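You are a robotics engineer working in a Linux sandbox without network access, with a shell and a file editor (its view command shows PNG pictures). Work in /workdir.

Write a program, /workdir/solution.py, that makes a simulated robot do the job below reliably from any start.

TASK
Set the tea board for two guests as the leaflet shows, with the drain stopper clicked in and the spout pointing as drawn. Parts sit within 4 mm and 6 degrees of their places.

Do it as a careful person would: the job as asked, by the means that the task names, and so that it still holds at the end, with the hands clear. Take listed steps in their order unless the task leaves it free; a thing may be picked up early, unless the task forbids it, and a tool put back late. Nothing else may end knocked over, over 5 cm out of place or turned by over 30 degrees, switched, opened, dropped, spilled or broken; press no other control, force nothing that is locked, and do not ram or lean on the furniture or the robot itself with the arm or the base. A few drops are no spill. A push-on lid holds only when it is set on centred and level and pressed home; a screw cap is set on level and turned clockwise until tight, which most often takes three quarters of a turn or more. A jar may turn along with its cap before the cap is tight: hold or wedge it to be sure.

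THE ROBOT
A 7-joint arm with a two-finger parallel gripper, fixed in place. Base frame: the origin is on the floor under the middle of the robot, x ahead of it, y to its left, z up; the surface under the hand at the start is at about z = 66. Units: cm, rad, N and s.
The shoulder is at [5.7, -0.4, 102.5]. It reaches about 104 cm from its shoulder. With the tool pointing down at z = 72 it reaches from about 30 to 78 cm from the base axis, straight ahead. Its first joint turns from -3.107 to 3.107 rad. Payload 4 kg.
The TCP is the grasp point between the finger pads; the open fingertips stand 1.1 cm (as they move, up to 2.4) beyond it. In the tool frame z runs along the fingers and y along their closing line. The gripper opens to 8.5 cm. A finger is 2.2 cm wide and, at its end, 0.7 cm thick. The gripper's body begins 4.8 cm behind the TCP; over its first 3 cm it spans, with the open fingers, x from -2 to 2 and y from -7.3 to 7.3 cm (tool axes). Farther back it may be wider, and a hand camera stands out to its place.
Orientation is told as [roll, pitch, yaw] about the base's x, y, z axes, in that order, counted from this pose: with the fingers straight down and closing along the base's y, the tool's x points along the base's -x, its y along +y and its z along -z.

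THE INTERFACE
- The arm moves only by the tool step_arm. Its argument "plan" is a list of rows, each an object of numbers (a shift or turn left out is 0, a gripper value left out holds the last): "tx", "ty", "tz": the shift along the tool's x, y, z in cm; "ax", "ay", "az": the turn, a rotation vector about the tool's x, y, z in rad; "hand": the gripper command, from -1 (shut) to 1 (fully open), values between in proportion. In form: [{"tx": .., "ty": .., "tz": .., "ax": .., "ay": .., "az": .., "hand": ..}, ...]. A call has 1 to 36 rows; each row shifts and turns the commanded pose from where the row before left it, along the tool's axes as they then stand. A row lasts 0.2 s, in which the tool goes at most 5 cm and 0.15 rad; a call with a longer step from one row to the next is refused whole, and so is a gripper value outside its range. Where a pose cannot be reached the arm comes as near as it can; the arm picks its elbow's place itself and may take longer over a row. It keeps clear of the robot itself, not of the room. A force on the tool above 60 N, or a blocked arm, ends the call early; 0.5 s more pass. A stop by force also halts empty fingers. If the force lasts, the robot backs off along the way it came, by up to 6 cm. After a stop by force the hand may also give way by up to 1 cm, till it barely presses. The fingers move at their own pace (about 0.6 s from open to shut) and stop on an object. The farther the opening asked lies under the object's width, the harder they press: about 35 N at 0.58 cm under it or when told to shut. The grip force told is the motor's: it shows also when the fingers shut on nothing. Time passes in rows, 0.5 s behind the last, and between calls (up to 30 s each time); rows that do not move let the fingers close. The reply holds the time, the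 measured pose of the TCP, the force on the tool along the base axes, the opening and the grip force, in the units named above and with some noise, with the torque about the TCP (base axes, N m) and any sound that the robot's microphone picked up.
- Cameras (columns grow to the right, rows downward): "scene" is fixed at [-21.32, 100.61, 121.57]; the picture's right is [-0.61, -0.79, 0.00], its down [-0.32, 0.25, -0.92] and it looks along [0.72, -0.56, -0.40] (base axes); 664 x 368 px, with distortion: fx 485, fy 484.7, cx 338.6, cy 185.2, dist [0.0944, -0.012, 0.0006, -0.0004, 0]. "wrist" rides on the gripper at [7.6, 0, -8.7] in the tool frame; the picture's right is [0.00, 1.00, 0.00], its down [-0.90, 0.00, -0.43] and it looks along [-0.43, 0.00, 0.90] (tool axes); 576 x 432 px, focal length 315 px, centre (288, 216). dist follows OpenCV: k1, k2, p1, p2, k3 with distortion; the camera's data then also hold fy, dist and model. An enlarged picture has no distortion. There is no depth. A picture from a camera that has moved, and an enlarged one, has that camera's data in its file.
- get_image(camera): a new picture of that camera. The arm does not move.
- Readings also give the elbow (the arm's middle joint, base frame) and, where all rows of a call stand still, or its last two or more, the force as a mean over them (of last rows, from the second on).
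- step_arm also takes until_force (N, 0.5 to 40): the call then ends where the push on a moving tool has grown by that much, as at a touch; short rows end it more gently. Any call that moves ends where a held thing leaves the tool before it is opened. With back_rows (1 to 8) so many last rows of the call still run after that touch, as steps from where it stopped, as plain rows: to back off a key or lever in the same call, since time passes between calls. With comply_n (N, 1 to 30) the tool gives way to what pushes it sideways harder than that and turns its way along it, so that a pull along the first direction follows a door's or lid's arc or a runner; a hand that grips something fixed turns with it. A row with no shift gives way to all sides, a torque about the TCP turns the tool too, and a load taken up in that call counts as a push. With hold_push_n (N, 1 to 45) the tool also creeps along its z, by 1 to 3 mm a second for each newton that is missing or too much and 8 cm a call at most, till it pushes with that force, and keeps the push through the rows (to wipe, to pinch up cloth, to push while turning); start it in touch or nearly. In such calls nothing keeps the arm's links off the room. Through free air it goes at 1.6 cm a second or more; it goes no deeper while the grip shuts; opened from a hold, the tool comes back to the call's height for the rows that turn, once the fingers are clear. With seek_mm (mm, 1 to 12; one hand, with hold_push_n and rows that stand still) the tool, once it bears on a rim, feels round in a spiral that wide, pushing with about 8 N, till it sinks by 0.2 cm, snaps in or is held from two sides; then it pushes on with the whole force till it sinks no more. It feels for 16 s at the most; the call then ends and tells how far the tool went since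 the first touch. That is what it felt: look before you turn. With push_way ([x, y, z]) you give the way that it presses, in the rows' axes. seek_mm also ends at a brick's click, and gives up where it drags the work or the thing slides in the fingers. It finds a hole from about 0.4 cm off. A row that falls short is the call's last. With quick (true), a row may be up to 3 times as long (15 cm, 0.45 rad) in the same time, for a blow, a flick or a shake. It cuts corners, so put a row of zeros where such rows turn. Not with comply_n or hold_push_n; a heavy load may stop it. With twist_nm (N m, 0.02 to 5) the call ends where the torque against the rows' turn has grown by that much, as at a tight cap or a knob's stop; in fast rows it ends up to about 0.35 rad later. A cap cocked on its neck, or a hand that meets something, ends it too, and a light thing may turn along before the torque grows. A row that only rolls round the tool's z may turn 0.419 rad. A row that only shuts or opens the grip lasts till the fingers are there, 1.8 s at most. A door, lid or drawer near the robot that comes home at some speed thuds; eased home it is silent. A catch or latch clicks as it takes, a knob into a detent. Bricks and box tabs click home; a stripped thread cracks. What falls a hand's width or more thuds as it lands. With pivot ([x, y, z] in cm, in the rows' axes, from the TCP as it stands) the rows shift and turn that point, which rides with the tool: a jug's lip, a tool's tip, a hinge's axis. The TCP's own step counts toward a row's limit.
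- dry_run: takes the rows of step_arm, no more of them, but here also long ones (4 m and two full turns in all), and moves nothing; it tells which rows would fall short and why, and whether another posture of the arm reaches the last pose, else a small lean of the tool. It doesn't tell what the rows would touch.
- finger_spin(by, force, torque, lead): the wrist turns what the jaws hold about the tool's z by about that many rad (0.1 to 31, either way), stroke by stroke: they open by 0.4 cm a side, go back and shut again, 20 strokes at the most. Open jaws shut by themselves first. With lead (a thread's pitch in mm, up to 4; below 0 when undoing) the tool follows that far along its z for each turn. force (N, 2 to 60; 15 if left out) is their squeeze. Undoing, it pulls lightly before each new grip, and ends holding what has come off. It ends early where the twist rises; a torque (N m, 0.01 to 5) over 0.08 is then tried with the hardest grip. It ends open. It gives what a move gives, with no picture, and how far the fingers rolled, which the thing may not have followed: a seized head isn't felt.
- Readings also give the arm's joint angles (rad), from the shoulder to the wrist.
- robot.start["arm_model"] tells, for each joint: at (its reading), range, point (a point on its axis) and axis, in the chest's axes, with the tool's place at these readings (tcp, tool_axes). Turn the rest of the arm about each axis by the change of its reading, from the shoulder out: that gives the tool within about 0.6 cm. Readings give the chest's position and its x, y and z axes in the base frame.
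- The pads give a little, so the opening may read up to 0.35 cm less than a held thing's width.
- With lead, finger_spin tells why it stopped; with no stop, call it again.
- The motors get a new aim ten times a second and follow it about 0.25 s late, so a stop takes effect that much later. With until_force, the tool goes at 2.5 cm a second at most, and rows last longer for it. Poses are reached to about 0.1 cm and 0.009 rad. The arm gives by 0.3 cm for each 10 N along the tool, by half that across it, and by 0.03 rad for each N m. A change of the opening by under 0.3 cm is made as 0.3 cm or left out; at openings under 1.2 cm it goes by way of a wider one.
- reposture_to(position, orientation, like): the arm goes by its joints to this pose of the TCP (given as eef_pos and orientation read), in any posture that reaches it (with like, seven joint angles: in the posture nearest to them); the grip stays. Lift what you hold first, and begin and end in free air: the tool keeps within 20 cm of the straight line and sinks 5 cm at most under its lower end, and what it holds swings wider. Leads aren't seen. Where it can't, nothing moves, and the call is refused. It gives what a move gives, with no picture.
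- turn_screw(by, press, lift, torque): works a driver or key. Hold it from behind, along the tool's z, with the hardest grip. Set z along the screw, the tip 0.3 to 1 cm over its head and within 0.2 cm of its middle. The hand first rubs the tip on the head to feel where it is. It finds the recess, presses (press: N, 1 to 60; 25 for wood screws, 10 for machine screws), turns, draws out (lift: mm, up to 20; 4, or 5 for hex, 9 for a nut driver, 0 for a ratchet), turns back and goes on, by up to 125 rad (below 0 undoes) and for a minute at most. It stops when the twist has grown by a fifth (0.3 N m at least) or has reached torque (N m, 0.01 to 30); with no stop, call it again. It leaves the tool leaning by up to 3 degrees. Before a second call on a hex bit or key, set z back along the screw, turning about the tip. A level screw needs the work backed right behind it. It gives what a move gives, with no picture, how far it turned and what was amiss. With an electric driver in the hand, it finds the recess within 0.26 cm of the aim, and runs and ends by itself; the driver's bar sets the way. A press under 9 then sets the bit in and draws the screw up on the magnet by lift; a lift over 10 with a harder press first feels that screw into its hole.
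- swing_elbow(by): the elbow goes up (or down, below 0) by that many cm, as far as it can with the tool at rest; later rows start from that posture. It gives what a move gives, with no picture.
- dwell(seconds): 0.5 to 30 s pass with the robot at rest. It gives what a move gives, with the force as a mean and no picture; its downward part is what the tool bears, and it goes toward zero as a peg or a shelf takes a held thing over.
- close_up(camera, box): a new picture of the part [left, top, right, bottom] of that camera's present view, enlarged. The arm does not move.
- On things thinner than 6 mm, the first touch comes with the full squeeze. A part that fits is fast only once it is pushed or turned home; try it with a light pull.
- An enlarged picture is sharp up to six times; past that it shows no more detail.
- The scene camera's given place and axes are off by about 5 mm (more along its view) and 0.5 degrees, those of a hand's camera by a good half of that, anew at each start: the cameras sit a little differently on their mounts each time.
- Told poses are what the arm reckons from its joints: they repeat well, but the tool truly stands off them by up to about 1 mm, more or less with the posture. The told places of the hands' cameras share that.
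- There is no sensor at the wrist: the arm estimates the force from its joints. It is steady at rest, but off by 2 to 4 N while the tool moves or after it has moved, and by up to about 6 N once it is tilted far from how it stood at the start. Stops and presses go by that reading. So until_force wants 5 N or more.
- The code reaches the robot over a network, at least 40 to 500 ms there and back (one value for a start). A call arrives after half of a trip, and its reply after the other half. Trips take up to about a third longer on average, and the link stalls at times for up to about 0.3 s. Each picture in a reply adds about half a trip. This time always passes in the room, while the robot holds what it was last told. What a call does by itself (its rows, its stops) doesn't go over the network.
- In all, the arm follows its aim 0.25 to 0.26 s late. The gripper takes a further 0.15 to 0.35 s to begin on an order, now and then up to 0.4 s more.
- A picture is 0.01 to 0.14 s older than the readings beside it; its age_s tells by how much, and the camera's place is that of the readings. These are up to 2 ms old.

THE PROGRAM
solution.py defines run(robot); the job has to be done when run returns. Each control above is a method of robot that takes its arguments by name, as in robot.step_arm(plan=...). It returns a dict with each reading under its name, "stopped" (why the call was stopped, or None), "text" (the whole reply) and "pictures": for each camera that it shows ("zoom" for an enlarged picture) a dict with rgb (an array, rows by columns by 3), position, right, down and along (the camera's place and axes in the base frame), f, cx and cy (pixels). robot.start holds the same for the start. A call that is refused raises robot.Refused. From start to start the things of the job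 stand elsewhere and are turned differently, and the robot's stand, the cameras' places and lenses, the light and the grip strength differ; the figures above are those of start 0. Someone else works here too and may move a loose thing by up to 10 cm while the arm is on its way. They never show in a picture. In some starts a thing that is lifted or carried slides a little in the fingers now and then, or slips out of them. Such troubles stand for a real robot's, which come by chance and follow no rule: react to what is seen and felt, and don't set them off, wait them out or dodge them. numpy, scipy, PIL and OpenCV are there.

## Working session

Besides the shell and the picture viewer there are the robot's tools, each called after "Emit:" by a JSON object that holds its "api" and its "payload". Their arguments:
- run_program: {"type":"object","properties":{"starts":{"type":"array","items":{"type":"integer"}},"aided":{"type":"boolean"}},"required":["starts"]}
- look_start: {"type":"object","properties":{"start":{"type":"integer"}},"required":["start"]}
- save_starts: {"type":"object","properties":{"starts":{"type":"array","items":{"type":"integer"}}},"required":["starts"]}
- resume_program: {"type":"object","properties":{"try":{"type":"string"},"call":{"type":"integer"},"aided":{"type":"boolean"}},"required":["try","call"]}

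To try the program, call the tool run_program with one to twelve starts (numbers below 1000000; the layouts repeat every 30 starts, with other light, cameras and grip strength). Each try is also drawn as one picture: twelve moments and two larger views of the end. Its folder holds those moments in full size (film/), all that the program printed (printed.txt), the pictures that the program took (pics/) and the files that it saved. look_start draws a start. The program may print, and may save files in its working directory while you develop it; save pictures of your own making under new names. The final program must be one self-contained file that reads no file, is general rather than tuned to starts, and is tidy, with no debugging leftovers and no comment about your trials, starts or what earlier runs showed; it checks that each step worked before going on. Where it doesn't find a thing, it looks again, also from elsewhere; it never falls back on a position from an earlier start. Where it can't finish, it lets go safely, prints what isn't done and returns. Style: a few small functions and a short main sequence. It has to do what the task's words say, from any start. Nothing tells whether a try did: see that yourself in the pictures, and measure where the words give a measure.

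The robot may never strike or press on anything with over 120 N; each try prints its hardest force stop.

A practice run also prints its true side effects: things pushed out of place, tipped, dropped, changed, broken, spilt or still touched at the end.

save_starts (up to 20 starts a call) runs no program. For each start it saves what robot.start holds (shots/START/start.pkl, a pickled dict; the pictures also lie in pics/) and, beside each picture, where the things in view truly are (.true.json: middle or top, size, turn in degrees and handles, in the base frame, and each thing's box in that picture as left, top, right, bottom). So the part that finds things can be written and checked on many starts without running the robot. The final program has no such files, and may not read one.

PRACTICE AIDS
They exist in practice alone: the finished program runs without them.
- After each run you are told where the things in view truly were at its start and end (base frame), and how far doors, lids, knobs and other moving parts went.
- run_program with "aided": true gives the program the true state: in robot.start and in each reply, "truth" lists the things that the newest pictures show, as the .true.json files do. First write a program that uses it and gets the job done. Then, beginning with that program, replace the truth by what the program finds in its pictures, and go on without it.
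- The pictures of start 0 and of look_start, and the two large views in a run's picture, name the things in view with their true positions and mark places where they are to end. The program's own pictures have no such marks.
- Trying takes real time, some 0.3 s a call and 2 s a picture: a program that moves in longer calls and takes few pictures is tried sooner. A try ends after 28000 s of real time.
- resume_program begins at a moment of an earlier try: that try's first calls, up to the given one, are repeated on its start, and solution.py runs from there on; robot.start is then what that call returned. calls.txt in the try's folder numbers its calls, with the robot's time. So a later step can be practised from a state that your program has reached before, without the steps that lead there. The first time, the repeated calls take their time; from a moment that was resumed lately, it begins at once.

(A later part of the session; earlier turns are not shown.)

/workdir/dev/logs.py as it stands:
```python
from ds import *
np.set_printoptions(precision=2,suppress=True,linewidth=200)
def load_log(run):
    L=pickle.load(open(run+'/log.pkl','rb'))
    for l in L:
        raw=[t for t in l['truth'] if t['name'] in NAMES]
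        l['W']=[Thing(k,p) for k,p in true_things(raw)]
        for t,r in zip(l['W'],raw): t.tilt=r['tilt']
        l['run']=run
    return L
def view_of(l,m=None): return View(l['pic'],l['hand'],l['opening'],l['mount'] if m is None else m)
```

```bash
cd /workdir && cat src/f_arm.py src/g_grasp.py src/h_scene.py
```

```text
# ---------------------------------------------------------------- the arm

SHOULDER = np.array([6.0, 0.0, 102.5])
UPPER_ARM, FOREARM, HAND_LENGTH = 42.08, 31.43, 30.95
FINGERS_DOWN = np.diag([-1.0, 1.0, -1.0])
LONGEST_REACH = 72.6        # from the shoulder to the wrist, with the elbow still a little bent
LOOSE_TOP = TABLE_Z + 6.6   # no loose part stands higher


def hand_axes(azimuth, tilt):
    """The hand with its camera toward the azimuth and its fingers leaning that way by tilt."""
    return Rotation.from_euler("yz", [tilt, azimuth + np.pi]).as_matrix() @ FINGERS_DOWN


def wrist_of(hand):
    return hand[..., :3, 3] - HAND_LENGTH * hand[..., :3, 2] - SHOULDER


def heading_of(point):
    return np.arctan2(point[1] - SHOULDER[1], point[0] - SHOULDER[0])


def on_table(heading, radius):
    return np.array([SHOULDER[0] + radius * np.cos(heading), SHOULDER[1] + radius * np.sin(heading), TABLE_Z])


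def strain(hands):
    """How awkward these hand poses are with the elbow up; infinite where they are out of reach."""
    wrist = wrist_of(hands)
    reach = np.linalg.norm(wrist, axis=1)
    elbow = np.arccos(np.clip((reach ** 2 - UPPER_ARM ** 2 - FOREARM ** 2) / (2 * UPPER_ARM * FOREARM), -1, 1))
    pitch = np.arcsin(wrist[:, 2] / reach) - np.arcsin(np.minimum(UPPER_ARM * np.sin(elbow) / reach, 1))
    heading = np.arctan2(wrist[:, 1], wrist[:, 0])
    forearm = Rotation.from_euler("yz", np.c_[np.pi / 2 - pitch, heading]).as_matrix()
    local = np.swapaxes(forearm, 1, 2) @ hands[:, :3, :3]
    bend = np.arccos(np.clip(local[:, 2, 2], -1, 1))
    swivel = np.arctan2(local[:, 1, 2], local[:, 0, 2])
    twist = np.arctan2(-local[:, 2, 1], local[:, 2, 0])
    turn = wrap(np.arctan2(hands[:, 0, 1], -hands[:, 1, 1]) - heading)
    cost = (6 * np.maximum(0.65 - elbow, 0) + 0.12 * np.minimum(twist ** 2, 2 + turn ** 2) + 0.1 * swivel ** 2
            + 4 * np.maximum(0.3 - bend, 0) + 3 * np.maximum(bend - 1.7, 0))
    fits = (reach < LONGEST_REACH) & (elbow < 2.35) & (bend < 1.95) & (abs(turn) < 2.7)
    return np.where(fits & ((abs(twist) < 2.75) | (abs(swivel) > 2)), cost, np.inf)


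def drawn_in(hand):
    """The pose, moved level toward the shoulder if it is too far out."""
    wrist = wrist_of(hand)
    radius = np.hypot(*wrist[:2])
    excess = max(0.0, radius - np.sqrt(LONGEST_REACH ** 2 - wrist[2] ** 2))
    return shifted(hand, -excess / radius * wrist * (1, 1, 0))


def arc(start, end, pull):
    """Poses from start to end round the shoulder, pulled in halfway, that never overwind the wrist."""
    ends = []
    for hand in (start, end):
        wrist = wrist_of(hand)
        heading, azimuth = np.arctan2(wrist[1], wrist[0]), np.arctan2(hand[0, 1], -hand[1, 1])
        rest = Rotation.from_matrix(hand_axes(azimuth, 0).T @ hand[:3, :3]).as_rotvec()
        ends.append(np.r_[heading, np.hypot(*wrist[:2]), hand[2, 3], wrap(azimuth - heading), rest])
    change = ends[1] - ends[0]
    length = np.linalg.norm(change[:3] * (70, 1, 1)) + 2 * pull + 20 * np.linalg.norm(change[4:])
    count = 1 + int(max(length / 4.2, (abs(change[0] + change[3]) + np.linalg.norm(change[4:])) / 0.135))
    poses = []
    for share in np.linspace(0, 1, count + 1):
        heading, radius, z, turn, *rest = ends[0] + share * change
        radius -= pull * np.sin(np.pi * share)
        axes = hand_axes(heading + turn, 0) @ Rotation.from_rotvec(rest).as_matrix()
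        x, y, _ = SHOULDER + radius * np.array([np.cos(heading), np.sin(heading), 0]) + HAND_LENGTH * axes[:, 2]
        poses.append(drawn_in(frame((x, y, z), axes)))
    return poses


def route(start, end, body, things):
    """The lowest way from start up, across and down to end on which the body's points stay clear."""
    def raised(hand, level):
        return shifted(hand, UP * max(0.0, level - apply(hand, body)[:, 2].min()))

    for lift, pull in sorted(product(range(0, 28, 2), (0, 8, 16)), key=lambda way: way[0] + way[1] / 2):
        level = LOOSE_TOP + 1.5 + lift
        poses = arc(raised(start, level), raised(end, level), pull)
        points = np.array([apply(hand, body) for hand in poses])
        if points[..., 2].min() > LOOSE_TOP + 1 and clearance(points, things).min() > 2:
            return poses + [end]
    raise Trouble("there is no clear way for the hand")


def rows_along(start, poses, stride):
    rows = []
    for last, goal in zip([start] + poses, poses):
        axes, shift = last[:3, :3], goal[:3, 3] - last[:3, 3]
        turn = Rotation.from_matrix(axes.T @ goal[:3, :3]).as_rotvec()
        count = int(np.ceil(max(np.linalg.norm(shift), np.linalg.norm(turn) * 32) / stride - 1e-3))
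        for _ in range(count):
            step = np.r_[shift @ axes, turn] / count
            rows.append(dict(zip(("tx", "ty", "tz", "ax", "ay", "az"), step.tolist())))
            axes = axes @ Rotation.from_rotvec(turn / count).as_matrix()
    return rows or [{}]


class Arm:
    def __init__(self, robot):
        self.robot, self.snaps = robot, 0
        self.grasp = None       # while a part is held
        self.note(robot.start)

    def note(self, reply):
        axes = Rotation.from_euler("xyz", reply["orientation"]).as_matrix() @ FINGERS_DOWN
        self.pose, self.opening = frame(reply["eef_pos"], axes), reply["gripper_width"]
        self.snaps += any(sound in str(reply.get("heard")) for sound in ("snap", "click"))
        if self.grasp:
            self.grasp.part.pose = self.pose @ np.linalg.inv(self.grasp.hand)

    def step(self, rows, **options):
        """Runs the rows; tells whether they were stopped."""
        reply, grasp = self.robot.step_arm(plan=rows, **options), self.grasp
        self.note(reply)
        if grasp and (self.opening < grasp.grip.width - 0.6 or "left the tool" in str(reply["stopped"])):
            self.grasp = None
            self.set_opening(grasp.grip.width + RELEASE_GAP)
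            raise Lost(grasp.part, "slipped out of the fingers")
        return bool(reply["stopped"])

    def arrives(self, poses, stride, **options):
        """Goes through the poses; tells whether it got to the last without a stop."""
        rows = rows_along(self.pose, poses, stride)
        for first in range(0, len(rows), 36):
            if self.step(rows[first:first + 36], **options):
                return False
        return np.linalg.norm(self.pose[:3, 3] - poses[-1][:3, 3]) < 1

    def follow(self, poses, stride=4.7):
        if not self.arrives(poses, stride):
            raise Trouble("the hand did not get where it was sent")

    def rise(self, height, stride=1.5):
        self.arrives([drawn_in(shifted(self.pose, UP * height))], stride)

    def touch(self, goal, force=6):
        """Creeps toward the goal; tells whether it met something on the way."""
        return not self.arrives([goal], 0.15, until_force=force)

    def set_opening(self, width):
        if abs(width - self.opening) > 0.15:
            self.step([{"hand": float(np.clip(2 * width / FULL_OPENING - 1, -1, 1))}])

    def reposture(self, hand):
        """Goes there by the joints, to the posture with the elbow up; tells whether it could."""
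        wrist = wrist_of(hand)
        try:
            self.note(self.robot.reposture_to(
                position=hand[:3, 3].tolist(),
                orientation=Rotation.from_matrix(hand[:3, :3] @ FINGERS_DOWN).as_euler("xyz").tolist(),
                like=[float(np.arctan2(wrist[1], wrist[0])), 0.5, 0, 1.4, 0, 1.0, 0]))
        except self.robot.Refused:
            return False
        return True

    def unwind(self):
        """Gets the joints off their ends: rises, and goes by the joints to an easy posture."""
        for _ in range(8):
            if self.pose[2, 3] < TABLE_Z + 28:
                self.rise(TABLE_Z + 30 - self.pose[2, 3], 3)
        heading = heading_of(self.pose[:3, 3])
        self.reposture(frame(on_table(heading, 48) + 32 * UP, hand_axes(heading, 0.2)))


# ---------------------------------------------------------------- choosing a grasp

TILTS = (0, 0.15, 0.3, 0.45, 0.58, 0.7, 0.79, 0.88, 0.97, -0.15, -0.3, -0.45, -0.6)
ALL_TURNS = np.arange(36) * TAU / 36
GAPS = ((1.8, 0.0), (1.1, 1.0), (0.7, 4.0))     # of the open fingers over the part's width, and its cost


@dataclass
class Grasp:
    cost: float
    part: Thing
    grip: Grip
    hand: np.ndarray        # its pose in the part's frame
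    opening: float
    period: float = 0.0     # of the yaws that the part can be set down with
    lean: float = 0.0       # that the part is to be set down with
    change: np.ndarray = None       # if it goes to the table: from its frame to the one that it has at that lean


def hand_on_part(grip, turn, tilt):
    """The hand's pose in the part's frame, with the pads' lowest corner near the gripped spot."""
    axes, sin = hand_axes(turn, tilt), np.sin(tilt)
    depth = (grip.height - grip.lowest - (1.1 - 0.6 * abs(sin)) * abs(sin)) / np.cos(tilt)
    return frame((0, grip.y, grip.height) + axes @ (0.6 * sin, 0, min(depth, 1.6) - fingertip(grip.width)), axes)


def pose_costs(hands, opening, things):
    """Strain plus crowding for each hand pose, from which the hand must also be able to rise."""
    lifted = hands.copy()
    lifted[:, 2, 3] += 6
    costs = np.maximum(strain(hands), strain(lifted))
    usable = np.isfinite(costs)
    body = hand_points(opening)
    points = np.swapaxes(hands[usable, :3, :3] @ body.T + hands[usable, :3, 3:], 1, 2)
    costs[usable] += np.where((points[..., 2] > TABLE_Z + np.where(body[:, 2] < -4, 0.6, -0.35)).all(1), 0, np.inf)
    for thing in things:
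        near = points[:, points[..., 2].min(0, initial=999) < thing.pose[2, 3] + thing.shape.height + 1.5]
        if near.size and np.hypot(*(hands[:, :2, 3] - thing.pose[:2, 3]).T).min() < thing.shape.radius + 32:
            gap = clearance(near, [thing]).min(1)
            costs[usable] += np.where(gap < 0.12, np.inf, 2.5 * np.maximum(1.3 - gap, 0) ** 2)
    return costs


def like_turns(period):
    return np.arange(0, TAU - 0.01, period) if period else ALL_TURNS


def choose_grasp(part, target, period, things):
    """The best grasp for getting the part to the target, whose yaw repeats with the period."""
    best = Grasp(np.inf, part, None, None, None)
    others = [thing for thing in things if thing is not part]
    for grip, tilt in product(part.shape.grips, TILTS):
        if abs(tilt) > grip.max_tilt or grip.cost + 2.5 * tilt ** 2 > best.cost:
            continue
        turns = ALL_TURNS + (grip.turn or 0)
        hands = np.array([hand_on_part(grip, turn, tilt) for turn in turns])
        there = pose_costs(target @ hands, grip.width + RELEASE_GAP, others)
        there = np.min([np.roll(there, round(turn / ALL_TURNS[1])) for turn in like_turns(period)], 0)
        every = 1 if grip.turn is None else len(turns) // 2
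        for gap, extra in GAPS:
            opening = min(grip.width + gap, FULL_OPENING)
            costs = pose_costs(part.pose @ hands[::every], opening, things) + there[::every]
            costs += grip.cost + extra + 2.5 * tilt ** 2 + 0.5 * abs(tilt)
            if costs.min() < best.cost:
                best = Grasp(costs.min(), part, grip, hands[::every][costs.argmin()], opening, period)
    return best


def choose_release(grasp, targets, things):
    """The best of these poses for the held part, and its cost; a fallen part is laid ready to be righted."""
    part, width = grasp.part, grasp.grip.width
    others = [thing for thing in things if thing is not part]
    costs = pose_costs(targets @ grasp.hand, width + RELEASE_GAP, others)
    for tilt in (-0.75, -0.4, 0.4, 0.85) if part.lean else ():
        righting = hand_on_part(part.shape.grips[0], -np.sign(tilt) * np.pi / 2, tilt)
        costs += np.minimum(pose_costs(targets @ righting, width + GAPS[0][0], others), 6) / 2
    return targets[costs.argmin()], costs.min()


def choose_righting(part, targets, things):
    """The best grasp of a fallen part for setting it down at one of the targets, if possible with less lean."""
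    best, others = Grasp(np.inf, part, None, None, None), [thing for thing in things if thing is not part]
    yaws = np.array([upright(0, 0, 0, turn) for turn in like_turns(part.shape.period)])
    leans = [lean for lean in (0.0, *SHAPES[part.kind].leans) if 0 <= part.lean - lean < 1.75]
    for lean, grip, turn, tilt in product(leans, part.shape.grips, (-np.pi / 2, np.pi / 2), (*TILTS, -0.7, -0.79)):
        hand, laid = hand_on_part(grip, turn, tilt), replace(part, lean=lean)
        change = part.shape.rest @ np.linalg.inv(laid.shape.rest)
        held = Grasp(0, laid, grip, np.linalg.inv(change) @ hand, None)
        for gap, extra in GAPS * bool(-0.72 < held.hand[2, 0] < 0.84):
            costs = pose_costs(part.pose @ yaws @ hand, grip.width + gap, things)
            cost = costs.min() + grip.cost + extra + 25 * lean + 2.5 * (tilt ** 2 + held.hand[2, 0] ** 2)
            if cost < best.cost:
                cost, yaw = cost + choose_release(held, targets, others)[1], yaws[costs.argmin()]
            if cost < best.cost:
                best = Grasp(cost, part, grip, yaw @ hand, grip.width + gap, lean=lean, change=yaw @ change)
    return best
# ---------------------------------------------------------------- the things on the table

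class Scene:
    """The things on the table as they were last seen, and the arm that looks at them."""

    def __init__(self, arm):
        self.arm, self.mount, self.things, self.board = arm, np.eye(4), [], None
        self.at_first = []      # the things as the survey found them

    def travel(self, goal):
        """Takes the hand, and what it holds, over everything to a pose in free air."""
        arm = self.arm
        body, things = hand_points(arm.opening), self.things
        if arm.grasp:
            body = np.vstack([body, apply(np.linalg.inv(arm.pose), arm.grasp.part.points())])
            things = self.without(arm.grasp.part)
        stride = 2.3 if arm.grasp else 4.7
        if not arm.arrives(route(arm.pose, drawn_in(goal), body, things), stride):
            arm.unwind()
            arm.follow(route(arm.pose, drawn_in(goal), body, things), stride)

    def look(self):
        picture = self.arm.robot.get_image(camera="wrist")["pictures"]["wrist"]
        return View(picture, self.arm.pose, self.arm.opening, self.mount)

    def look_from(self, hand):
        """A view from this pose of the empty hand, or from as much higher as keeps it clear."""
        while clearance(apply(drawn_in(hand), hand_points(FULL_OPENING)), self.things).min() < 3:
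            hand = shifted(hand, UP * 2)
        self.travel(hand)
        self.arm.set_opening(FULL_OPENING)
        return self.look()

    def views_from(self, hands):
        return [self.look_from(hand) for hand in hands]

    def without(self, thing):
        """All things but this one and what stands on it."""
        return [other for other in self.things if not rests_on(other, thing)]

    def move(self, thing, pose):
        """Notes a thing's new pose; what stands on it goes along."""
        change = pose @ np.linalg.inv(thing.pose)
        for other in self.things:
            if rests_on(other, thing):
                other.pose = change @ other.pose

    def fit(self, view, thing, shift, rise=0.03, lean=0.0, turned=np.eye(4)):
        """The thing's fit near its noted pose, with these doubts about its place, height and lean."""
        turn = min(shift / thing.shape.radius, 0.1) if thing.shape.period else 0
        covers = [other for other in self.things
                  if other is not thing and apart(other.pose, thing.pose) < thing.shape.radius + other.shape.radius + 8]
        return fit(view, thing.shape, thing.pose @ turned, (shift, shift, rise, lean, lean, turn), covers)

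    def best_fit(self, view, thing, doubts):
        """The fit with the least of the doubts, unless a greater one gives a clearly better fit."""
        best = self.fit(view, thing, *doubts[0])
        for doubt in doubts[1:]:
            seen = self.fit(view, thing, *doubt)
            if seen.support > best.support + 0.12:
                best = seen
        return best

    def measure(self, view, thing):
        """Updates the pose of a standing thing, unless the view hides it."""
        seen = self.best_fit(view, thing, [(0.15,), (0.6,)])
        if seen.in_view < 0.28:
            return
        if seen.support < thing.shape.least and thing.shape.grips:
            seen = self.fit(view, thing, 0.4, 0.4, 0.06)
        if seen.support < thing.shape.least:
            raise Lost(thing, "is not where it was")
        self.move(thing, seen.pose)
        if thing.shape.grips and thing.shape.period == TAU and not self.arm.grasp:
            reverse = self.fit(view, thing, 0.15, turned=HALF_TURN)
            if reverse.score > seen.score + 0.03 and min(seen.in_view, reverse.in_view) > 0.75:
                self.move(thing, reverse.pose)

    def measure_held(self, view):
        """Updates how the held part lies in the hand."""
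        grasp, sway = self.arm.grasp, self.arm.grasp.grip.sway
        seen = self.best_fit(view, grasp.part, [(0.1, 0.08, 0.01), (0.3, 0.4, 0.3 * sway), (0.5, 0.7, sway)])
        if seen.support < 0.8 * grasp.part.shape.least:
            raise Trouble(f"the {grasp.part.kind} cannot be made out in the hand")
        grasp.part.pose, grasp.hand = seen.pose, np.linalg.inv(seen.pose) @ self.arm.pose


def rests_on(thing, base):
    return thing is base or (thing.base is not None and rests_on(thing.base, base))
```

```bash
cd /workdir && cat src/i_survey.py src/j_steps.py src/z_main.py
```

```text
# ---------------------------------------------------------------- looking for things

def over(point, turn, height, tilt=None):
    """The hand, turned so far from straight out, with its camera on the point from this height."""
    azimuth = heading_of(point) + turn
    tilt = tilt or np.clip((np.hypot(*(point - SHOULDER)[:2]) - 45) / 65 * np.cos(turn), 0.2, 0.8)
    axes, back = hand_axes(azimuth, tilt), np.tan(tilt - 0.34) * np.array([np.cos(azimuth), np.sin(azimuth), 0])
    return frame(point + height * (UP - back) - axes @ CAMERA_PLACE, axes)


def beside(point, height):
    """Hand poses that see the point from its left, from above and from its right."""
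    hand = over(point, 0, height)
    return [shifted(hand, side * height * hand[:3, 1]) for side in (-0.3, 0, 0.3)]


def fan(scene, turns):
    """Hand poses that overlook the table, near and far, at these turns from the board."""
    headings = heading_of(scene.board.pose[:3, 3]) + np.array(turns)
    return [over(on_table(heading, radius), 0, 42)
            for radius, order in ((50, headings), (78, headings[::-1])) for heading in order]


def find_board(scene):
    """Finds the board and the leaflet from high up; gives the views."""
    def overview(heading):
        return over(on_table(heading, 82), 0, 56, 0.82)

    arm, views = scene.arm, []
    arm.rise(max(0, TABLE_Z + 38 - arm.pose[2, 3]), 4)
    for heading in (0.15, 0.5, -0.2):
        if arm.reposture(overview(heading)):
            break
    for headings in ((0.15, 0.5, 0.85), (1.2, 0.65, 0.3, -0.2), (-0.6, -1.1, 1.6, 2.0)):
        views += scene.views_from(map(overview, headings))
        things = {thing.kind: thing for thing in find(views, ["board", "leaflet"], [])}
        if len(things) == 2:
            scene.board, scene.things = things["board"], list(things.values())
            return views
    raise Trouble("the board and its leaflet were not found")


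def check_camera(scene, views):
    """Corrects the camera's seat and the views by the board, and settles on which side its drain is."""
    for _ in range(3):
        scene.mount, pose = calibrate(views, scene.board.pose)
        for view in views:
            view.pose = view.told @ scene.mount
        scene.board.pose = max((pose, pose @ HALF_TURN), key=lambda one: sum(fit_board(v, one).score for v in views[:3]))


def survey(scene, kinds):
    """Finds the board, checks the camera against it, and finds a part for each of the kinds."""
    far, board = find_board(scene), scene.board
    near = scene.views_from(over(board.pose[:3, 3], turn, height) for turn, height in ((-1.7, 38), (0, 32), (1.7, 38)))
    near += scene.views_from(fan(scene, (0.3, -0.05, -0.4, -0.75)))
    check_camera(scene, near + far)
    parts = find(near, kinds, scene.things)
    scene.things += parts
    for kind in dict.fromkeys(kinds):
        for _ in range(kinds.count(kind) - sum(part.kind == kind for part in parts)):
            scene.things.append(search(scene, Thing(kind, board.pose)))
    scene.at_first = [replace(thing) for thing in scene.things]


def search(scene, thing):
    """Finds a thing that is not where it was noted, standing or fallen; looks there first, then all around."""
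    spot = np.r_[thing.pose[:2, 3], TABLE_Z]
    levels = {TABLE_Z}
    if clearance(spot, [scene.board]) < 8 and thing is not scene.board:
        levels |= {TABLE_Z + 2.15, TABLE_Z + 5.5}
    if thing.base:
        levels.add(thing.pose[2, 3])
    known = [other for other in scene.without(thing) if other is not thing.base]
    for hands in (beside(spot, 32), beside(spot, 45), fan(scene, (0.9, 0.55, 0.15, -0.2, -0.55, -0.9, -1.25))):
        found = find(scene.views_from(hands), [thing.kind], known, levels, (0.0, *SHAPES[thing.kind].leans))
        if found:
            return found[0]
    raise Trouble(f"the {thing.kind} was not found")


def relocate(scene, thing):
    found = search(scene, thing)
    scene.move(thing, turned_toward(found.pose, thing.pose, found.shape.period))
    thing.lean = found.lean
    if thing.base and (thing.lean or clearance(thing.pose[:3, 3], [thing.base]) > 0.5):
        thing.base = None


def strays(scene, view, part):
    """Updates the other loose parts in view; gives those that are not where they were."""
    missing = []
    for thing in scene.without(part):
        if thing.shape.grips and not thing.base:
            seen = scene.fit(view, thing, 0.25)
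            if seen.in_view > 0.7 and seen.support > thing.shape.least + 0.15:
                scene.move(thing, seen.pose)
            elif seen.in_view > 0.5 and seen.score < thing.shape.least - 0.15:
                missing.append(thing)
    return missing


# ---------------------------------------------------------------- handling one part

@dataclass(eq=False)
class Place:
    kind: str
    spot: tuple             # in the frame of what the part stands on
    on: "Place" = None      # None is the board
    slack: float = 0.25     # how far over its seat the part may stand when it is let go
    part: Thing = None
    filled: bool = False

    def base(self, scene):
        return self.on.part if self.on else scene.board

    def drawn(self, scene):
        """The pose that the leaflet gives it on the board."""
        return (self.on.drawn(scene) if self.on else scene.board.pose) @ frame(self.spot)

    def pose(self, scene):
        """The seat on what the part stands on, a little toward the drawn pose."""
        base = self.base(scene).pose
        seat = apply(base, self.spot)
        toward = np.clip(self.drawn(scene)[:3, 3] - seat, -0.25, 0.25) * (0.25, 0.25, 0)
        return upright(*(seat + toward), yaw_of(base))


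def viewpoint(hand):
    """Where the hand looks from at what it grips in this pose."""
    return shifted(hand, -11 * hand[:3, 2])


def free_poses(scene, part):
    """Poses that leave the part most room, on the stretch of the table where the things stood at first."""
    others, points = scene.without(part), replace(part, pose=np.eye(4)).points()
    area = cv2.convexHull(np.vstack([thing.points()[:, :2] for thing in scene.at_first]).astype(np.float32))
    spots = [on_table(heading, radius) for heading, radius in product(np.arange(-2, 2, 0.05), range(28, 84, 3))]
    spots = np.array([spot for spot in spots if cv2.pointPolygonTest(area, spot[:2], True) > 2])
    poses = [upright(*spot, yaw) for spot in spots[np.argsort(-clearance(spots, others))[:60]] for yaw in ALL_TURNS[::3]]
    poses = np.array(poses + [thing.pose for thing in scene.at_first if thing.kind == part.kind])
    room = clearance(np.array([apply(pose, points) for pose in poses]), others).min(1)
    return poses[room >= min(2.5, room.max() - 0.3)]


def grasp_aside(scene, part):
    """The best grasp for getting the part to a free spot of the table."""
    targets = free_poses(scene, part)
    if part.lean:
        return choose_righting(part, targets, scene.things)
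    target = min(targets, key=lambda pose: abs(np.hypot(*pose[:2, 3]) - 58))
    return replace(choose_grasp(part, target, 0, scene.things), change=np.eye(4))


def grasps_for(scene, place, parts):
    """Grasps in the order of their need: of what is on the parts, of the parts, of what is in their way."""
    for thing in scene.things:
        if thing.base in parts or (thing in parts and thing.lean):
            yield grasp_aside(scene, thing)
    for period in (SHAPES[place.kind].period, 0):
        grasps = [choose_grasp(part, place.pose(scene), period, scene.things) for part in parts if not part.lean]
        yield from sorted(grasps, key=lambda grasp: grasp.cost)
    gaps = {thing: clearance(parts[0].points(), [thing]).min() for thing in scene.things
            if thing.shape.grips and not thing.base and thing not in parts}
    for thing in sorted(gaps, key=gaps.get):
        if gaps[thing] < 2.5:
            yield grasp_aside(scene, thing)


def approach(scene, place):
    """Goes over a part for the place, till it is seen to stand where its grasp was chosen for."""
    parts = [place.part] if place.part else [thing for thing in scene.things
                                             if thing.kind == place.kind and not thing.base]
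    checked = set()
    for _ in range(10):
        grasp = next((grasp for grasp in grasps_for(scene, place, parts) if grasp.hand is not None), None)
        if grasp is None:
            draw_nearer(scene, parts[0])
            continue
        part, planned = grasp.part, grasp.part.pose
        view = scene.look_from(viewpoint(part.pose @ grasp.hand))
        scene.measure(view, part)
        missing = [thing for thing in strays(scene, view, part) if thing not in checked]
        for thing in missing:
            with suppress(Trouble):
                relocate(scene, thing)
        checked.update(missing)
        if not missing and stayed(planned, part.pose):
            if grasp.change is None:
                return grasp
            move_aside(scene, grasp)
    raise Trouble(f"the {place.kind} could not be made out")


def stayed(before, after):
    return apart(before, after) < 0.5 and abs(wrap(yaw_of(after) - yaw_of(before))) < 0.2


def pick_up(scene, grasp):
    arm, part, planned = scene.arm, grasp.part, grasp.part.pose
    hand = planned @ grasp.hand
    arm.set_opening(grasp.opening)
    arm.follow([drawn_in(shifted(hand, UP * (arm.pose[2, 3] - hand[2, 3]))),
                shifted(hand, UP * (part.shape.height - grasp.grip.lowest + 1.5))], 3)
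    scene.measure(scene.look(), part)
    if not stayed(planned, part.pose):
        raise Trouble(f"the {part.kind} has moved")
    hand = part.pose @ grasp.hand
    above = shifted(hand, UP * (part.shape.height - grasp.grip.lowest + 0.8))
    if not arm.arrives([above, hand], 0.5, until_force=10):
        raise Trouble(f"the fingers met something on their way to the {part.kind}")
    arm.set_opening(0)
    if abs(arm.opening - grasp.grip.width) > 0.45:
        arm.set_opening(grasp.opening)
        raise Lost(part, "did not come between the fingers")
    held = np.linalg.inv(arm.pose) @ part.pose
    held[1, 3] = np.linalg.inv(grasp.hand)[1, 3]
    grasp.hand, part.base, arm.grasp = np.linalg.inv(held), None, grasp
    arm.rise(3, 0.8)


def line_up(scene, place):
    """Brings the held part over its place, by sight of both; gives the pose that it is to get."""
    arm, grasp = scene.arm, scene.arm.grasp
    targets = np.array([place.pose(scene) @ upright(0, 0, 0, turn) for turn in like_turns(grasp.period)])
    target, _ = choose_release(grasp, targets, scene.things)
    scene.travel(shifted(target, UP * 3) @ grasp.hand)
    for _ in range(3):
        view = scene.look()
        scene.measure_held(view)
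        scene.measure(view, place.base(scene))
        target = turned_toward(place.pose(scene), target, grasp.period)
        if apart(target, grasp.part.pose) < 0.4 and lean_of(grasp.part.pose) < 0.04:
            break
        arm.follow([shifted(target, UP * 3) @ grasp.hand], 1.5)
    return target


def tip_in(scene, target):
    """Dips the grate's outer corner into the board, slides it home there and levels it."""
    arm, axes = scene.arm, scene.board.pose[:3, :3]
    signs = np.sign([(target[:3, 3] - scene.board.pose[:3, 3]) @ axes[:, 0], (SHOULDER - target[:3, 3]) @ axes[:, 1], 0])
    way, corner = axes @ signs, axes @ (signs * (7.25, 9.5, 0))
    downhill = unit(axes @ (signs * (9.5, 7.25, 0)))
    tipped = nudged(target, np.r_[UP * 1.15, np.cross(UP, downhill) * 0.85 / (corner @ downhill)])
    poses = [shifted(tipped, UP * 1.2 - 0.3 * way), shifted(tipped, -0.3 * way), shifted(tipped, 0.2 * way),
             shifted(target, UP * 0.3 + 0.2 * way)]
    arm.follow([pose @ arm.grasp.hand for pose in poses], 0.2)


def lower(scene, target, slack):
    """Lowers the held part till it bears on something; tells whether that is at the target."""
    arm, grasp = scene.arm, scene.arm.grasp
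    if grasp.part.kind == "grate" and abs(wrap(yaw_of(target) - yaw_of(scene.board.pose), np.pi)) < 0.02:
        tip_in(scene, target)
    else:
        arm.follow([shifted(target, UP * 1.1) @ grasp.hand], 0.8)
        arm.follow([shifted(target, UP * 0.8) @ grasp.hand], 0.15)
    for _ in range(2):
        if not arm.touch(shifted(arm.pose, UP * (target[2, 3] - 1 - grasp.part.pose[2, 3]))):
            raise Trouble(f"nothing was felt under the {grasp.part.kind}")
        if grasp.part.pose[2, 3] < target[2, 3] + slack:
            return True
    return False


def let_go(arm):
    """Opens the fingers a little and lifts them clear of the part."""
    part, arm.grasp = arm.grasp.part, None
    part.pose = upright(*part.pose[:3, 3], yaw_of(part.pose))
    arm.set_opening(min(arm.opening + RELEASE_GAP, FULL_OPENING))
    arm.follow([drawn_in(shifted(arm.pose, UP * height)) for height in (0.5, 1.2, 2.2, 3.4, 4.6)], 1.5)


def put_aside(scene):
    """Sets the held part down on a free spot of the table."""
    arm, grasp = scene.arm, scene.arm.grasp
    target, _ = choose_release(grasp, free_poses(scene, grasp.part), scene.things)
    scene.travel(shifted(target, UP * 3) @ grasp.hand)
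    view = scene.look()
    with suppress(Trouble):
        scene.measure_held(view)
    arm.follow([shifted(target, UP * 1.2) @ grasp.hand], 0.8)
    arm.touch(shifted(target, -UP) @ grasp.hand)
    let_go(arm)
    grasp.part.pose = target


def move_aside(scene, grasp):
    """Picks up a part and sets it on the table with the lean that the grasp was chosen for."""
    part = grasp.part
    pick_up(scene, grasp)
    part.lean, part.pose, grasp.hand = grasp.lean, part.pose @ grasp.change, np.linalg.inv(grasp.change) @ grasp.hand
    put_aside(scene)
    relocate(scene, part)


def set_down(scene, place):
    """Sets the held part in its place, and lets go only if it sinks to its seat; gives a view of it there."""
    arm, part = scene.arm, scene.arm.grasp.part
    for _ in range(3):
        target = line_up(scene, place)
        if lower(scene, target, place.slack if arm.grasp.period == part.shape.period else 2):
            break
        arm.rise(2, 0.8)
    else:
        raise Trouble(f"the {part.kind} does not sink to its seat")
    hand = arm.pose
    let_go(arm)
    place.part, part.base, part.pose[2, 3] = part, place.base(scene), target[2, 3]
    return scene.look_from(viewpoint(hand))


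def error_of(part, target):
    """How far the part is noted to be from the target; 1 is 4 mm or 6 degrees."""
    turn = wrap(yaw_of(part.pose) - yaw_of(target), part.shape.period) if part.shape.period else 0
    shift = np.linalg.norm((part.pose[:3, 3] - target[:3, 3]) * (1, 1, 0.6))
    return max(shift / 0.4, abs(turn) / 0.105, lean_of(part.pose) / 0.06)


def sits_right(scene, place, view, tolerance):
    """Measures a part that was set down against the board."""
    part = place.part
    scene.measure(view, scene.board)
    scene.measure(view, part)
    part.pose = turned_toward(part.pose, place.pose(scene), part.shape.period)
    return error_of(part, place.pose(scene)) < tolerance


def press_home(scene, stopper):
    """Presses the stopper with the shut fingertips till it snaps in."""
    arm, snaps = scene.arm, scene.arm.snaps
    hand = fingertip_pose(apply(stopper.pose, UP * stopper.shape.height), scene.things)
    arm.set_opening(0)
    scene.travel(shifted(hand, UP * 1))
    arm.touch(shifted(hand, -UP * 0.6))
    for force in (28, 35, 42):
        if arm.snaps == snaps:
            arm.step([{}] * 15, hold_push_n=force, push_way=(-UP @ arm.pose[:3, :3]).tolist())
    arm.rise(3, 0.5)
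    arm.rise(4)
    return arm.snaps > snaps


def fingertip_pose(point, things):
    """The easiest hand pose that has the shut fingertips' lowest edge on this point."""
    hands, tilts = [], []
    for tilt, azimuth in product(TILTS[:7], heading_of(point) + np.array([0, -0.6, 0.6])):
        axes = hand_axes(azimuth, tilt)
        hands.append(frame(point + axes @ (min(1.1, 5 * tilt), 0, -fingertip(0)), axes))
        tilts.append(tilt)
    hands = np.array(hands)
    costs = pose_costs(np.array([shifted(hand, UP * 0.7) for hand in hands]), 0, things) + 3 * np.array(tilts)
    if not np.isfinite(costs.min()):
        raise Trouble("a fingertip cannot get there")
    return hands[costs.argmin()]


def draw_nearer(scene, part):
    """Draws a coaster that cannot be gripped toward the robot, with a fingertip in one of its hollows."""
    if part.kind != "coaster":
        raise Trouble(f"the {part.kind} cannot be gripped where it stands")
    arm, others = scene.arm, [thing for thing in scene.things if thing is not part]
    pulls = [-5 * np.array([np.cos(a), np.sin(a), 0]) for a in heading_of(part.pose[:3, 3]) + np.array([0, -0.5, 0.5])]
    pull = max(pulls, key=lambda way: min(clearance(part.points() + way, others).min(), 2))
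    hollow = max(apply(part.pose, [(-2.7, 0, 0.95), (2.7, 0, 0.95)]), key=lambda point: point @ pull)
    hand = fingertip_pose(hollow + 0.3 * unit(pull), others)
    arm.set_opening(0)
    scene.travel(shifted(hand, UP * 1.5))
    arm.touch(shifted(hand, -UP * 0.5))
    arm.arrives([shifted(arm.pose, UP * 0.05 + pull)], 0.4, until_force=10)
    arm.rise(4)
    part.pose = shifted(part.pose, pull)
    relocate(scene, part)


def free_hand(scene):
    scene.arm.rise(4, 0.8)
    if scene.arm.grasp:
        put_aside(scene)


def fill(scene, place):
    """Gets a part into the place, with further tries where a step goes wrong, unless its base has moved."""
    trouble = None
    for tolerance in (0.5, 0.5, 0.6, 0.7, 0.8, 0.8, 0.8):
        try:
            if trouble:
                free_hand(scene)
            if isinstance(trouble, Lost):
                relocate(scene, trouble.thing)
            if place.on and error_of(place.on.part, place.on.drawn(scene)) > 1.2:
                place.on.filled = False
                return
            grasp = approach(scene, place)
            if not (grasp.part.base and sits_right(scene, place, scene.look(), 0.7 * tolerance)):
                pick_up(scene, grasp)
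                if not sits_right(scene, place, set_down(scene, place), tolerance):
                    raise Trouble(f"the {place.kind} does not sit right")
            if place.kind == "stopper" and not press_home(scene, place.part):
                raise Trouble("the stopper did not click in")
            place.filled = True
            return
        except Trouble as newest:
            print(newest)
            trouble = newest
    raise Trouble(f"the {place.kind} could not be set in its place")


# ---------------------------------------------------------------- the job

def leaflet_places():
    """The leaflet's steps in their order; x runs to the right and y to the back of the board."""
    teapot, pitcher = Place("teapot", (-7.5, 5.2, 5.5)), Place("pitcher", (4.0, 5.5, 5.5))
    coasters = [Place("coaster", (x, -5.6, 5.5)) for x in (-7.3, 7.3)]
    return [Place("stopper", (*DRAIN, 2.15), slack=0.6),
            Place("grate", (-7.3, 0, 4.55)), Place("grate", (7.3, 0, 4.55)),
            teapot, Place("tortoise", (11.3, 5.5, 5.5)), pitcher,
            Place("lid", (0, 0, 4.3), teapot), Place("sieve", (0, 0, 5.0), pitcher),
            *coasters,
            *[Place(kind, (x, 0, 0.92), coaster)
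              for kind, x in (("wide cup", 2.7), ("tall cup", -2.7)) for coaster in coasters]]


def seen_in_place(scene, place, views):
    part = place.part
    score = attest(views, part, [thing for thing in scene.things if thing is not part])
    return score > part.shape.least and error_of(part, place.drawn(scene)) < 0.9


def look_over(scene, places):
    """Opens the places whose parts are not seen in them, from afar or from near, and the places under those."""
    views = scene.views_from(beside(scene.board.pose[:3, 3], 32))
    attest(views, scene.board, scene.without(scene.board))
    for place in places:
        if place.kind in ("stopper", "grate", "pitcher", "coaster") or seen_in_place(scene, place, views):
            continue
        if not seen_in_place(scene, place, scene.views_from(beside(place.part.pose[:3, 3], 24))):
            print(f"the {place.kind} has left its place")
            place.filled = (place.on or place).filled = False


def lay_out(scene, places):
    """Fills the open places in their order, till a look over the board finds none open."""
    for _ in range(2 * len(places)):
        place = next((place for place in places if not place.filled), None)
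        if place is None:
            return
        for top in places:
            top.filled &= top.on is not place
        fill(scene, place)
        if all(place.filled for place in places):
            look_over(scene, places)


def run(robot):
    scene, places = Scene(Arm(robot)), leaflet_places()
    try:
        survey(scene, [place.kind for place in places])
        lay_out(scene, places)
    except (Trouble, robot.Refused) as trouble:
        print(trouble)
        with suppress(Trouble, robot.Refused):
            free_hand(scene)
    if not all(place.filled for place in places):
        print("not done:", ", ".join(place.kind for place in places if not place.filled))
```

```bash
cd /workdir && ls runs/024_start64 | head; cat runs/024_start64/dev.txt | head -120; cat dev/t_lying.py; cat dev/t_fallen.py; cat dev/tipshim.py
```

```text
calls.txt
dev.txt
film
film.png
log.pkl
pics
printed.txt
solution.py
  14 #8     sighted board [(0.71, 55.7, 41.9, 66.0, -90, 'L0'), (0.64, 55.7, 41.9, 66.0, 90, 'L0'), (0.27, 55.7, 27.6, 66.0, -90, 'L0')]
  14 #8     sighted leaflet [(0.47, 81.7, 47.8, 66.0, -87, 'L0'), (0.46, 81.7, 47.7, 66.0, -87, 'L0'), (0.31, 81.5, 50.9, 66.0, -87, 'L0')]
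  47 #30     sighted stopper [(0.82, 43.7, 8.3, 66.0, 0, 'L0'), (0.18, 60.9, 19.5, 66.0, 0, 'L0'), (0.18, 61.1, 19.7, 66.0, 0, 'L0')]
  47 #30     sighted grate [(0.88, 63.3, 70.9, 66.0, 17, 'L0'), (0.85, 75.0, -2.0, 66.0, 102, 'L0'), (0.49, 60.6, 70.1, 66.0, 17, 'L0')]
  47 #30     sighted teapot [(0.73, 51.7, 16.5, 66.0, -86, 'L0'), (0.58, 51.7, 16.5, 66.0, 93, 'L0'), (0.22, 53.8, 11.1, 66.0, -94, 'L0')]
  47 #30     sighted tortoise [(0.66, 58.5, -2.1, 66.0, -52, 'L0'), (0.42, 58.5, -2.1, 66.0, 128, 'L0'), (0.27, 58.7, 6.6, 66.0, 65, 'L0')]
  47 #30     sighted pitcher [(0.72, 59.4, 6.5, 66.0, 0, 'L0'), (0.21, 60.8, 5.5, 66.0, 0, 'L0'), (0.09, 19.2, 18.6, 66.0, 0, 'L0')]
  47 #30     sighted lid [(0.77, 42.5, 18.0, 66.0, 0, 'L0'), (0.38, 50.9, 16.6, 66.0, 0, 'L0'), (0.33, 51.8, 15.0, 66.0, 0, 'L0')]
  47 #30     sighted sieve [(0.66, 51.0, 6.2, 66.0, 0, 'L0'), (0.4, 38.4, 30.2, 66.0, 0, 'L0'), (0.38, 74.8, 44.6, 66.0, 0, 'L0')]
  47 #30     sighted coaster [(0.76, 61.4, 16.8, 66.0, 99, 'L0'), (0.75, 72.0, 17.9, 66.0, 129, 'L0'), (0.44, 68.6, 22.1, 66.0, 129, 'L0')]
  47 #30     sighted wide cup [(0.73, 38.5, 30.0, 66.0, 0, 'L0'), (0.7, 74.9, 44.5, 66.0, 0, 'L0'), (0.51, 50.7, 6.2, 66.0, 0, 'L0')]
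  47 #30     sighted tall cup [(0.8, 40.6, 61.6, 66.0, 0, 'L0'), (0.73, 38.1, 41.7, 66.0, 0, 'L0'), (0.36, 51.6, 6.9, 66.0, 0, 'L0')]
  81 #32     approach stopper ok ['0.87/1.0', '0.87/1.0'] moved [-0.05 -0.01  0.  ] err [ 0.14 -0.06  0.  ] yaw 0.0 true tilt 0
  81 #32 pick stopper [43.64  8.24 66.  ] grip 0.0 tilt -0.15 cost 1.2 gap 1.8 lean 0 -> 0
  85 #35     pick_up stopper ok ['0.75/1.0', '0.75/1.0'] moved [-0.01 -0.06  0.01] err [ 0.13 -0.11  0.01] yaw 0.0 true tilt 0
  95 #39 TIPPED stopper lean 33 h 3.6
  98 #41 PRINT the stopper was tipped
 100 #42 SEARCH stopper [44.53  9.3  69.62]
 108 #49     sighted stopper [(0.54, 43.7, 8.9, 66.0, 19, 'L90'), (0.52, 43.6, 9.2, 66.0, -165, 'L90'), (0.4, 44.3, 9.0, 66.0, 0, 'L180')]
 108 #49 FOUND [43.73  8.92 66.  ] lean 90 err [ 0.03 -0.18  0.7 ] yaw 59.9 true tilt 44
 114 #51     approach stopper ok ['0.50/1.0', '0.57/1.0', '0.54/1.0', '0.36/1.0'] moved [ 0.06 -0.16  0.11] err [ 0.09 -0.35  0.81] yaw 60.9 true tilt 44
 114 #51 pick stopper [43.79  8.75 66.11] grip 0.0 tilt -0.60 cost 3.7 gap 1.8 lean 90 -> 0
 118 #54     pick_up stopper MISSED ['0.51/1.0', '0.51/1.0', '0.51/1.0'] moved [0. 0. 0.] err [ 0.09 -0.35  0.81] yaw 60.9 true tilt 44
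 118 #54 PRINT the stopper is not where it was
 120 #55 SEARCH stopper [43.79  8.75 66.11]
 129 #62     sighted stopper [(0.6, 43.7, 9.0, 66.0, 16, 'L44'), (0.55, 43.6, 9.1, 66.0, -160, 'L90'), (0.5, 43.8, 8.8, 66.0, 17, 'L90')]
 129 #62 FOUND [43.72  8.98 66.  ] lean 44 err [ 0.02 -0.12  0.7 ] yaw 57.1 true tilt 44
 136 #64     approach stopper ok ['0.50/0.6', '0.49/0.6', '0.54/0.7', '0.37/0.8'] moved [0.02 0.11 0.17] err [ 0.04 -0.01  0.87] yaw 54.9 true tilt 44
 136 #64 pick stopper [43.74  9.09 66.17] grip 0.0 tilt -0.30 cost 1.3 gap 1.8 lean 44 -> 0
 139 #67     pick_up stopper ok ['0.61/0.6', '0.61/0.6', '0.26/0.8'] moved [ 0.01  0.06 -0.  ] err [0.05 0.05 0.87] yaw 53.5 true tilt 44
 152 #72     held stopper MISSED ['0.24/0.6', '0.44/0.6', '0.44/0.6'] moved [0. 0. 0.] lean 0.2 err [-0.18 -0.12  0.87] yaw -0.0 true tilt 58 w 2.63
 159 #76 put aside stopper [50.3 69.  66. ] tilt 0.47 [ 0.95  1.24 -0.12  0.84  0.13  0.6   0.01]
 159 #76 SEARCH stopper [50.3 69.  66. ]
 165 #83     sighted stopper [(0.61, 50.9, 68.9, 66.0, 84, 'L44'), (0.41, 50.9, 69.0, 66.0, -8, 'L44'), (0.26, 51.1, 68.8, 66.0, 0, 'L180')]
 165 #83 FOUND [50.86 68.92 66.  ] lean 44 err [ 0.06 -0.18  0.5 ] yaw 177.3 true tilt 44
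 165 #83 PRINT the stopper cannot be gripped where it stands
 169 #84 PRINT the stopper cannot be gripped where it stands
 171 #85 PRINT the stopper cannot be gripped where it stands
 173 #86 PRINT the stopper cannot be gripped where it stands
 175 #87 PRINT the stopper cannot be gripped where it stands
 175 #87 PRINT the stopper could not be set in its place
 177 #88 PRINT not done: stopper, grate, grate, teapot, tortoise, pitcher, lid, sieve, coaster, coaster, wide cup, wide cup, tall cup, tall cup
from logs import *
ims=[]
for a in sys.argv[1:]:
    run,k,i=a.split(':'); L=load_log('runs/'+run); c=[]
    for l in L:
        v=None
        for t in l['truth']:
            if NAMES.get(t['name'])==k and t['tilt']>20:
                v=v or view_of(l); d=np.linalg.norm(v.pose[:3,3]-t['centre'])
                if v.shows(np.array([t['centre']]))[0]: c.append((d,l['n'],v,t))
    c.sort(key=lambda x:x[:2]); d,n,v,t=c[int(i)]
    s=min(8,170/(v.focal*4/d)); im=overlay(v,[],s); u=(v.pixels(np.array([t['centre']]))[0]*s).astype(int); im=cv2.copyMakeBorder(im,400,400,400,400,0); r=200
    ims.append(im[u[1]+400-r:u[1]+400+r,u[0]+400-r:u[0]+400+r].copy()); cv2.putText(ims[-1],'%s %d d%d t%d'%(run,n,d,t['tilt']),(5,20),0,.6,(255,255,0))
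while len(ims)%4: ims.append(0*ims[0])
cv2.imwrite('m.png',np.vstack([np.hstack(ims[i:i+4]) for i in range(0,len(ims),4)])[...,::-1])
# which shape wins on the logged views of fallen parts
from logs import *
from multiprocessing import Pool
CASES=[('022_start42','tall cup',(347,349,351)),('022_start45','stopper',None),('022_start49','pitcher',None)]
def groups(run):
    L=load_log('runs/'+run); out=[]
    for i in range(len(L)-2):
        g=L[i:i+3]
        if g[2]['n']-g[0]['n']>6 or any(l['held'] or l['tag']!='look_from' for l in g): continue
        if np.abs(g[0]['hand'][:3,:3]-g[2]['hand'][:3,:3]).max()>.02 or np.linalg.norm(g[0]['hand'][:3,3]-g[2]['hand'][:3,3])<10: continue
        v=view_of(g[1]); 
        for w in g[1]['W']:
            if w.tilt>20 and w.pose[2,3]>60 and np.linalg.norm(v.pixels(w.pose[None,:3,3])[0]-(288,190))<130: out.append((run,i,w.kind,w.tilt,round(w.pose[0,3]),round(w.pose[1,3])))
    seen={}
    for o in out: seen.setdefault(o[2:],[]).append(o)
    return [o for os in seen.values() for o in os[:2]]
def job(c):
    cv2.setNumThreads(1)
    run,i,k,tilt,x,y=c; L=load_log('runs/'+run); g=L[i:i+3]; V=[view_of(l) for l in g]
    W=list({(t.kind,round(t.pose[0,3]),round(t.pose[1,3])):t for l in g for t in l['W']}.values())
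    me=min([w for w in W if w.kind==k],key=lambda w:np.hypot(w.pose[0,3]-x,w.pose[1,3]-y))
    known=[w for w in W if w.tilt<20]; t0=time.time()
    levels=[66.]+([68.15,71.5] if run=='022_start42' else [])
    S=sightings(V,[Thing(k,None,l) for l in (0.,*SHAPES[k].leans)],levels,known)
    S=[(s,t) for s,t in S if not any(w is not me and w.kind==k and apart(w.pose,t.pose)<3 for w in W)]
    s='%s %s t%d h%d %.1fs: '%(run[4:],k,tilt,V[1].pose[2,3]-66,time.time()-t0)+' | '.join('%.2f L%d d%.1f y%d z%d'%(s,np.degrees(t.lean),apart(t.pose,me.pose),np.degrees(yaw_of(t.pose)),t.pose[2,3]) for s,t in S[:4])
    im=None
    if S:
        t=S[0][1]; v=V[1]; sc=min(8,110/(v.focal*t.shape.radius/np.linalg.norm(v.pose[:3,3]-t.pose[:3,3]))); im=overlay(v,[(t.shape,t.pose)],sc); u=(v.pixels(apply(t.pose,[(0,0,1.5)]))[0]*sc).astype(int)
        im=cv2.copyMakeBorder(im,400,400,400,400,0)[u[1]+400-150:u[1]+400+150,u[0]+400-150:u[0]+400+150].copy()
    return s,im
if __name__=='__main__':
    C=sum((groups(r) for r in sys.argv[1:]),[]); ims=[]
    for s,im in Pool(2).map(job,C):
        print(s)
        if im is not None and im.shape[:2]==(300,300): ims.append(im)
    while len(ims)%6: ims.append(0*ims[0])
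    cv2.imwrite('m.png',np.vstack([np.hstack(ims[i:i+6]) for i in range(0,len(ims),6)])[...,::-1])

# development only: lays some parts on their side, to exercise the righting
_pick2=pick_up; TIP={'stopper':1,'pitcher':1,'sieve':1,'tall cup':2}; RNG=[]
def pick_up(scene,grasp):
    _pick2(scene,grasp); arm,part=scene.arm,grasp.part
    if not RNG: RNG.append(np.random.default_rng(int(abs(arm.pose[0,3])*1000)))
    if grasp.change is None and TIP.get(part.kind):
        TIP[part.kind]-=1; rng=RNG[0]; p=part.pose
        a=rng.choice([-1,1])*rng.uniform(.5,.8); t=np.arcsin(arm.pose[2,0])
        if not -.65<t+a<1: a=-a
        c=frame(p[:3,3]+UP*part.shape.height/2); to=unit((scene.board.pose[:3,3]-p[:3,3])*(1,1,0))*1.0
        goal=c@nudged(np.eye(4),np.r_[to+UP*0.5,-arm.pose[:3,1]*a*np.sign(np.cross(arm.pose[:3,1],-UP)@arm.pose[:3,0]+1e-9)*-1])@np.linalg.inv(c)@arm.pose
        goal=drawn_in(goal)
        while clearance(apply(goal,hand_points(arm.opening+1.5)),scene.without(part)).min()<1 or apply(goal,hand_points(8))[:,2].min()<67: goal=shifted(goal,UP)
        with suppress(Trouble): scene.travel(goal)
        say('TIPPED',part.kind,'lean %d h %.1f'%(np.degrees(lean_of(part.pose)),part.pose[2,3]-66))
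        arm.grasp=None; arm.set_opening(min(8.5,arm.opening+1.5)); arm.robot.dwell(seconds=2)
        raise Lost(part,'was tipped')
```

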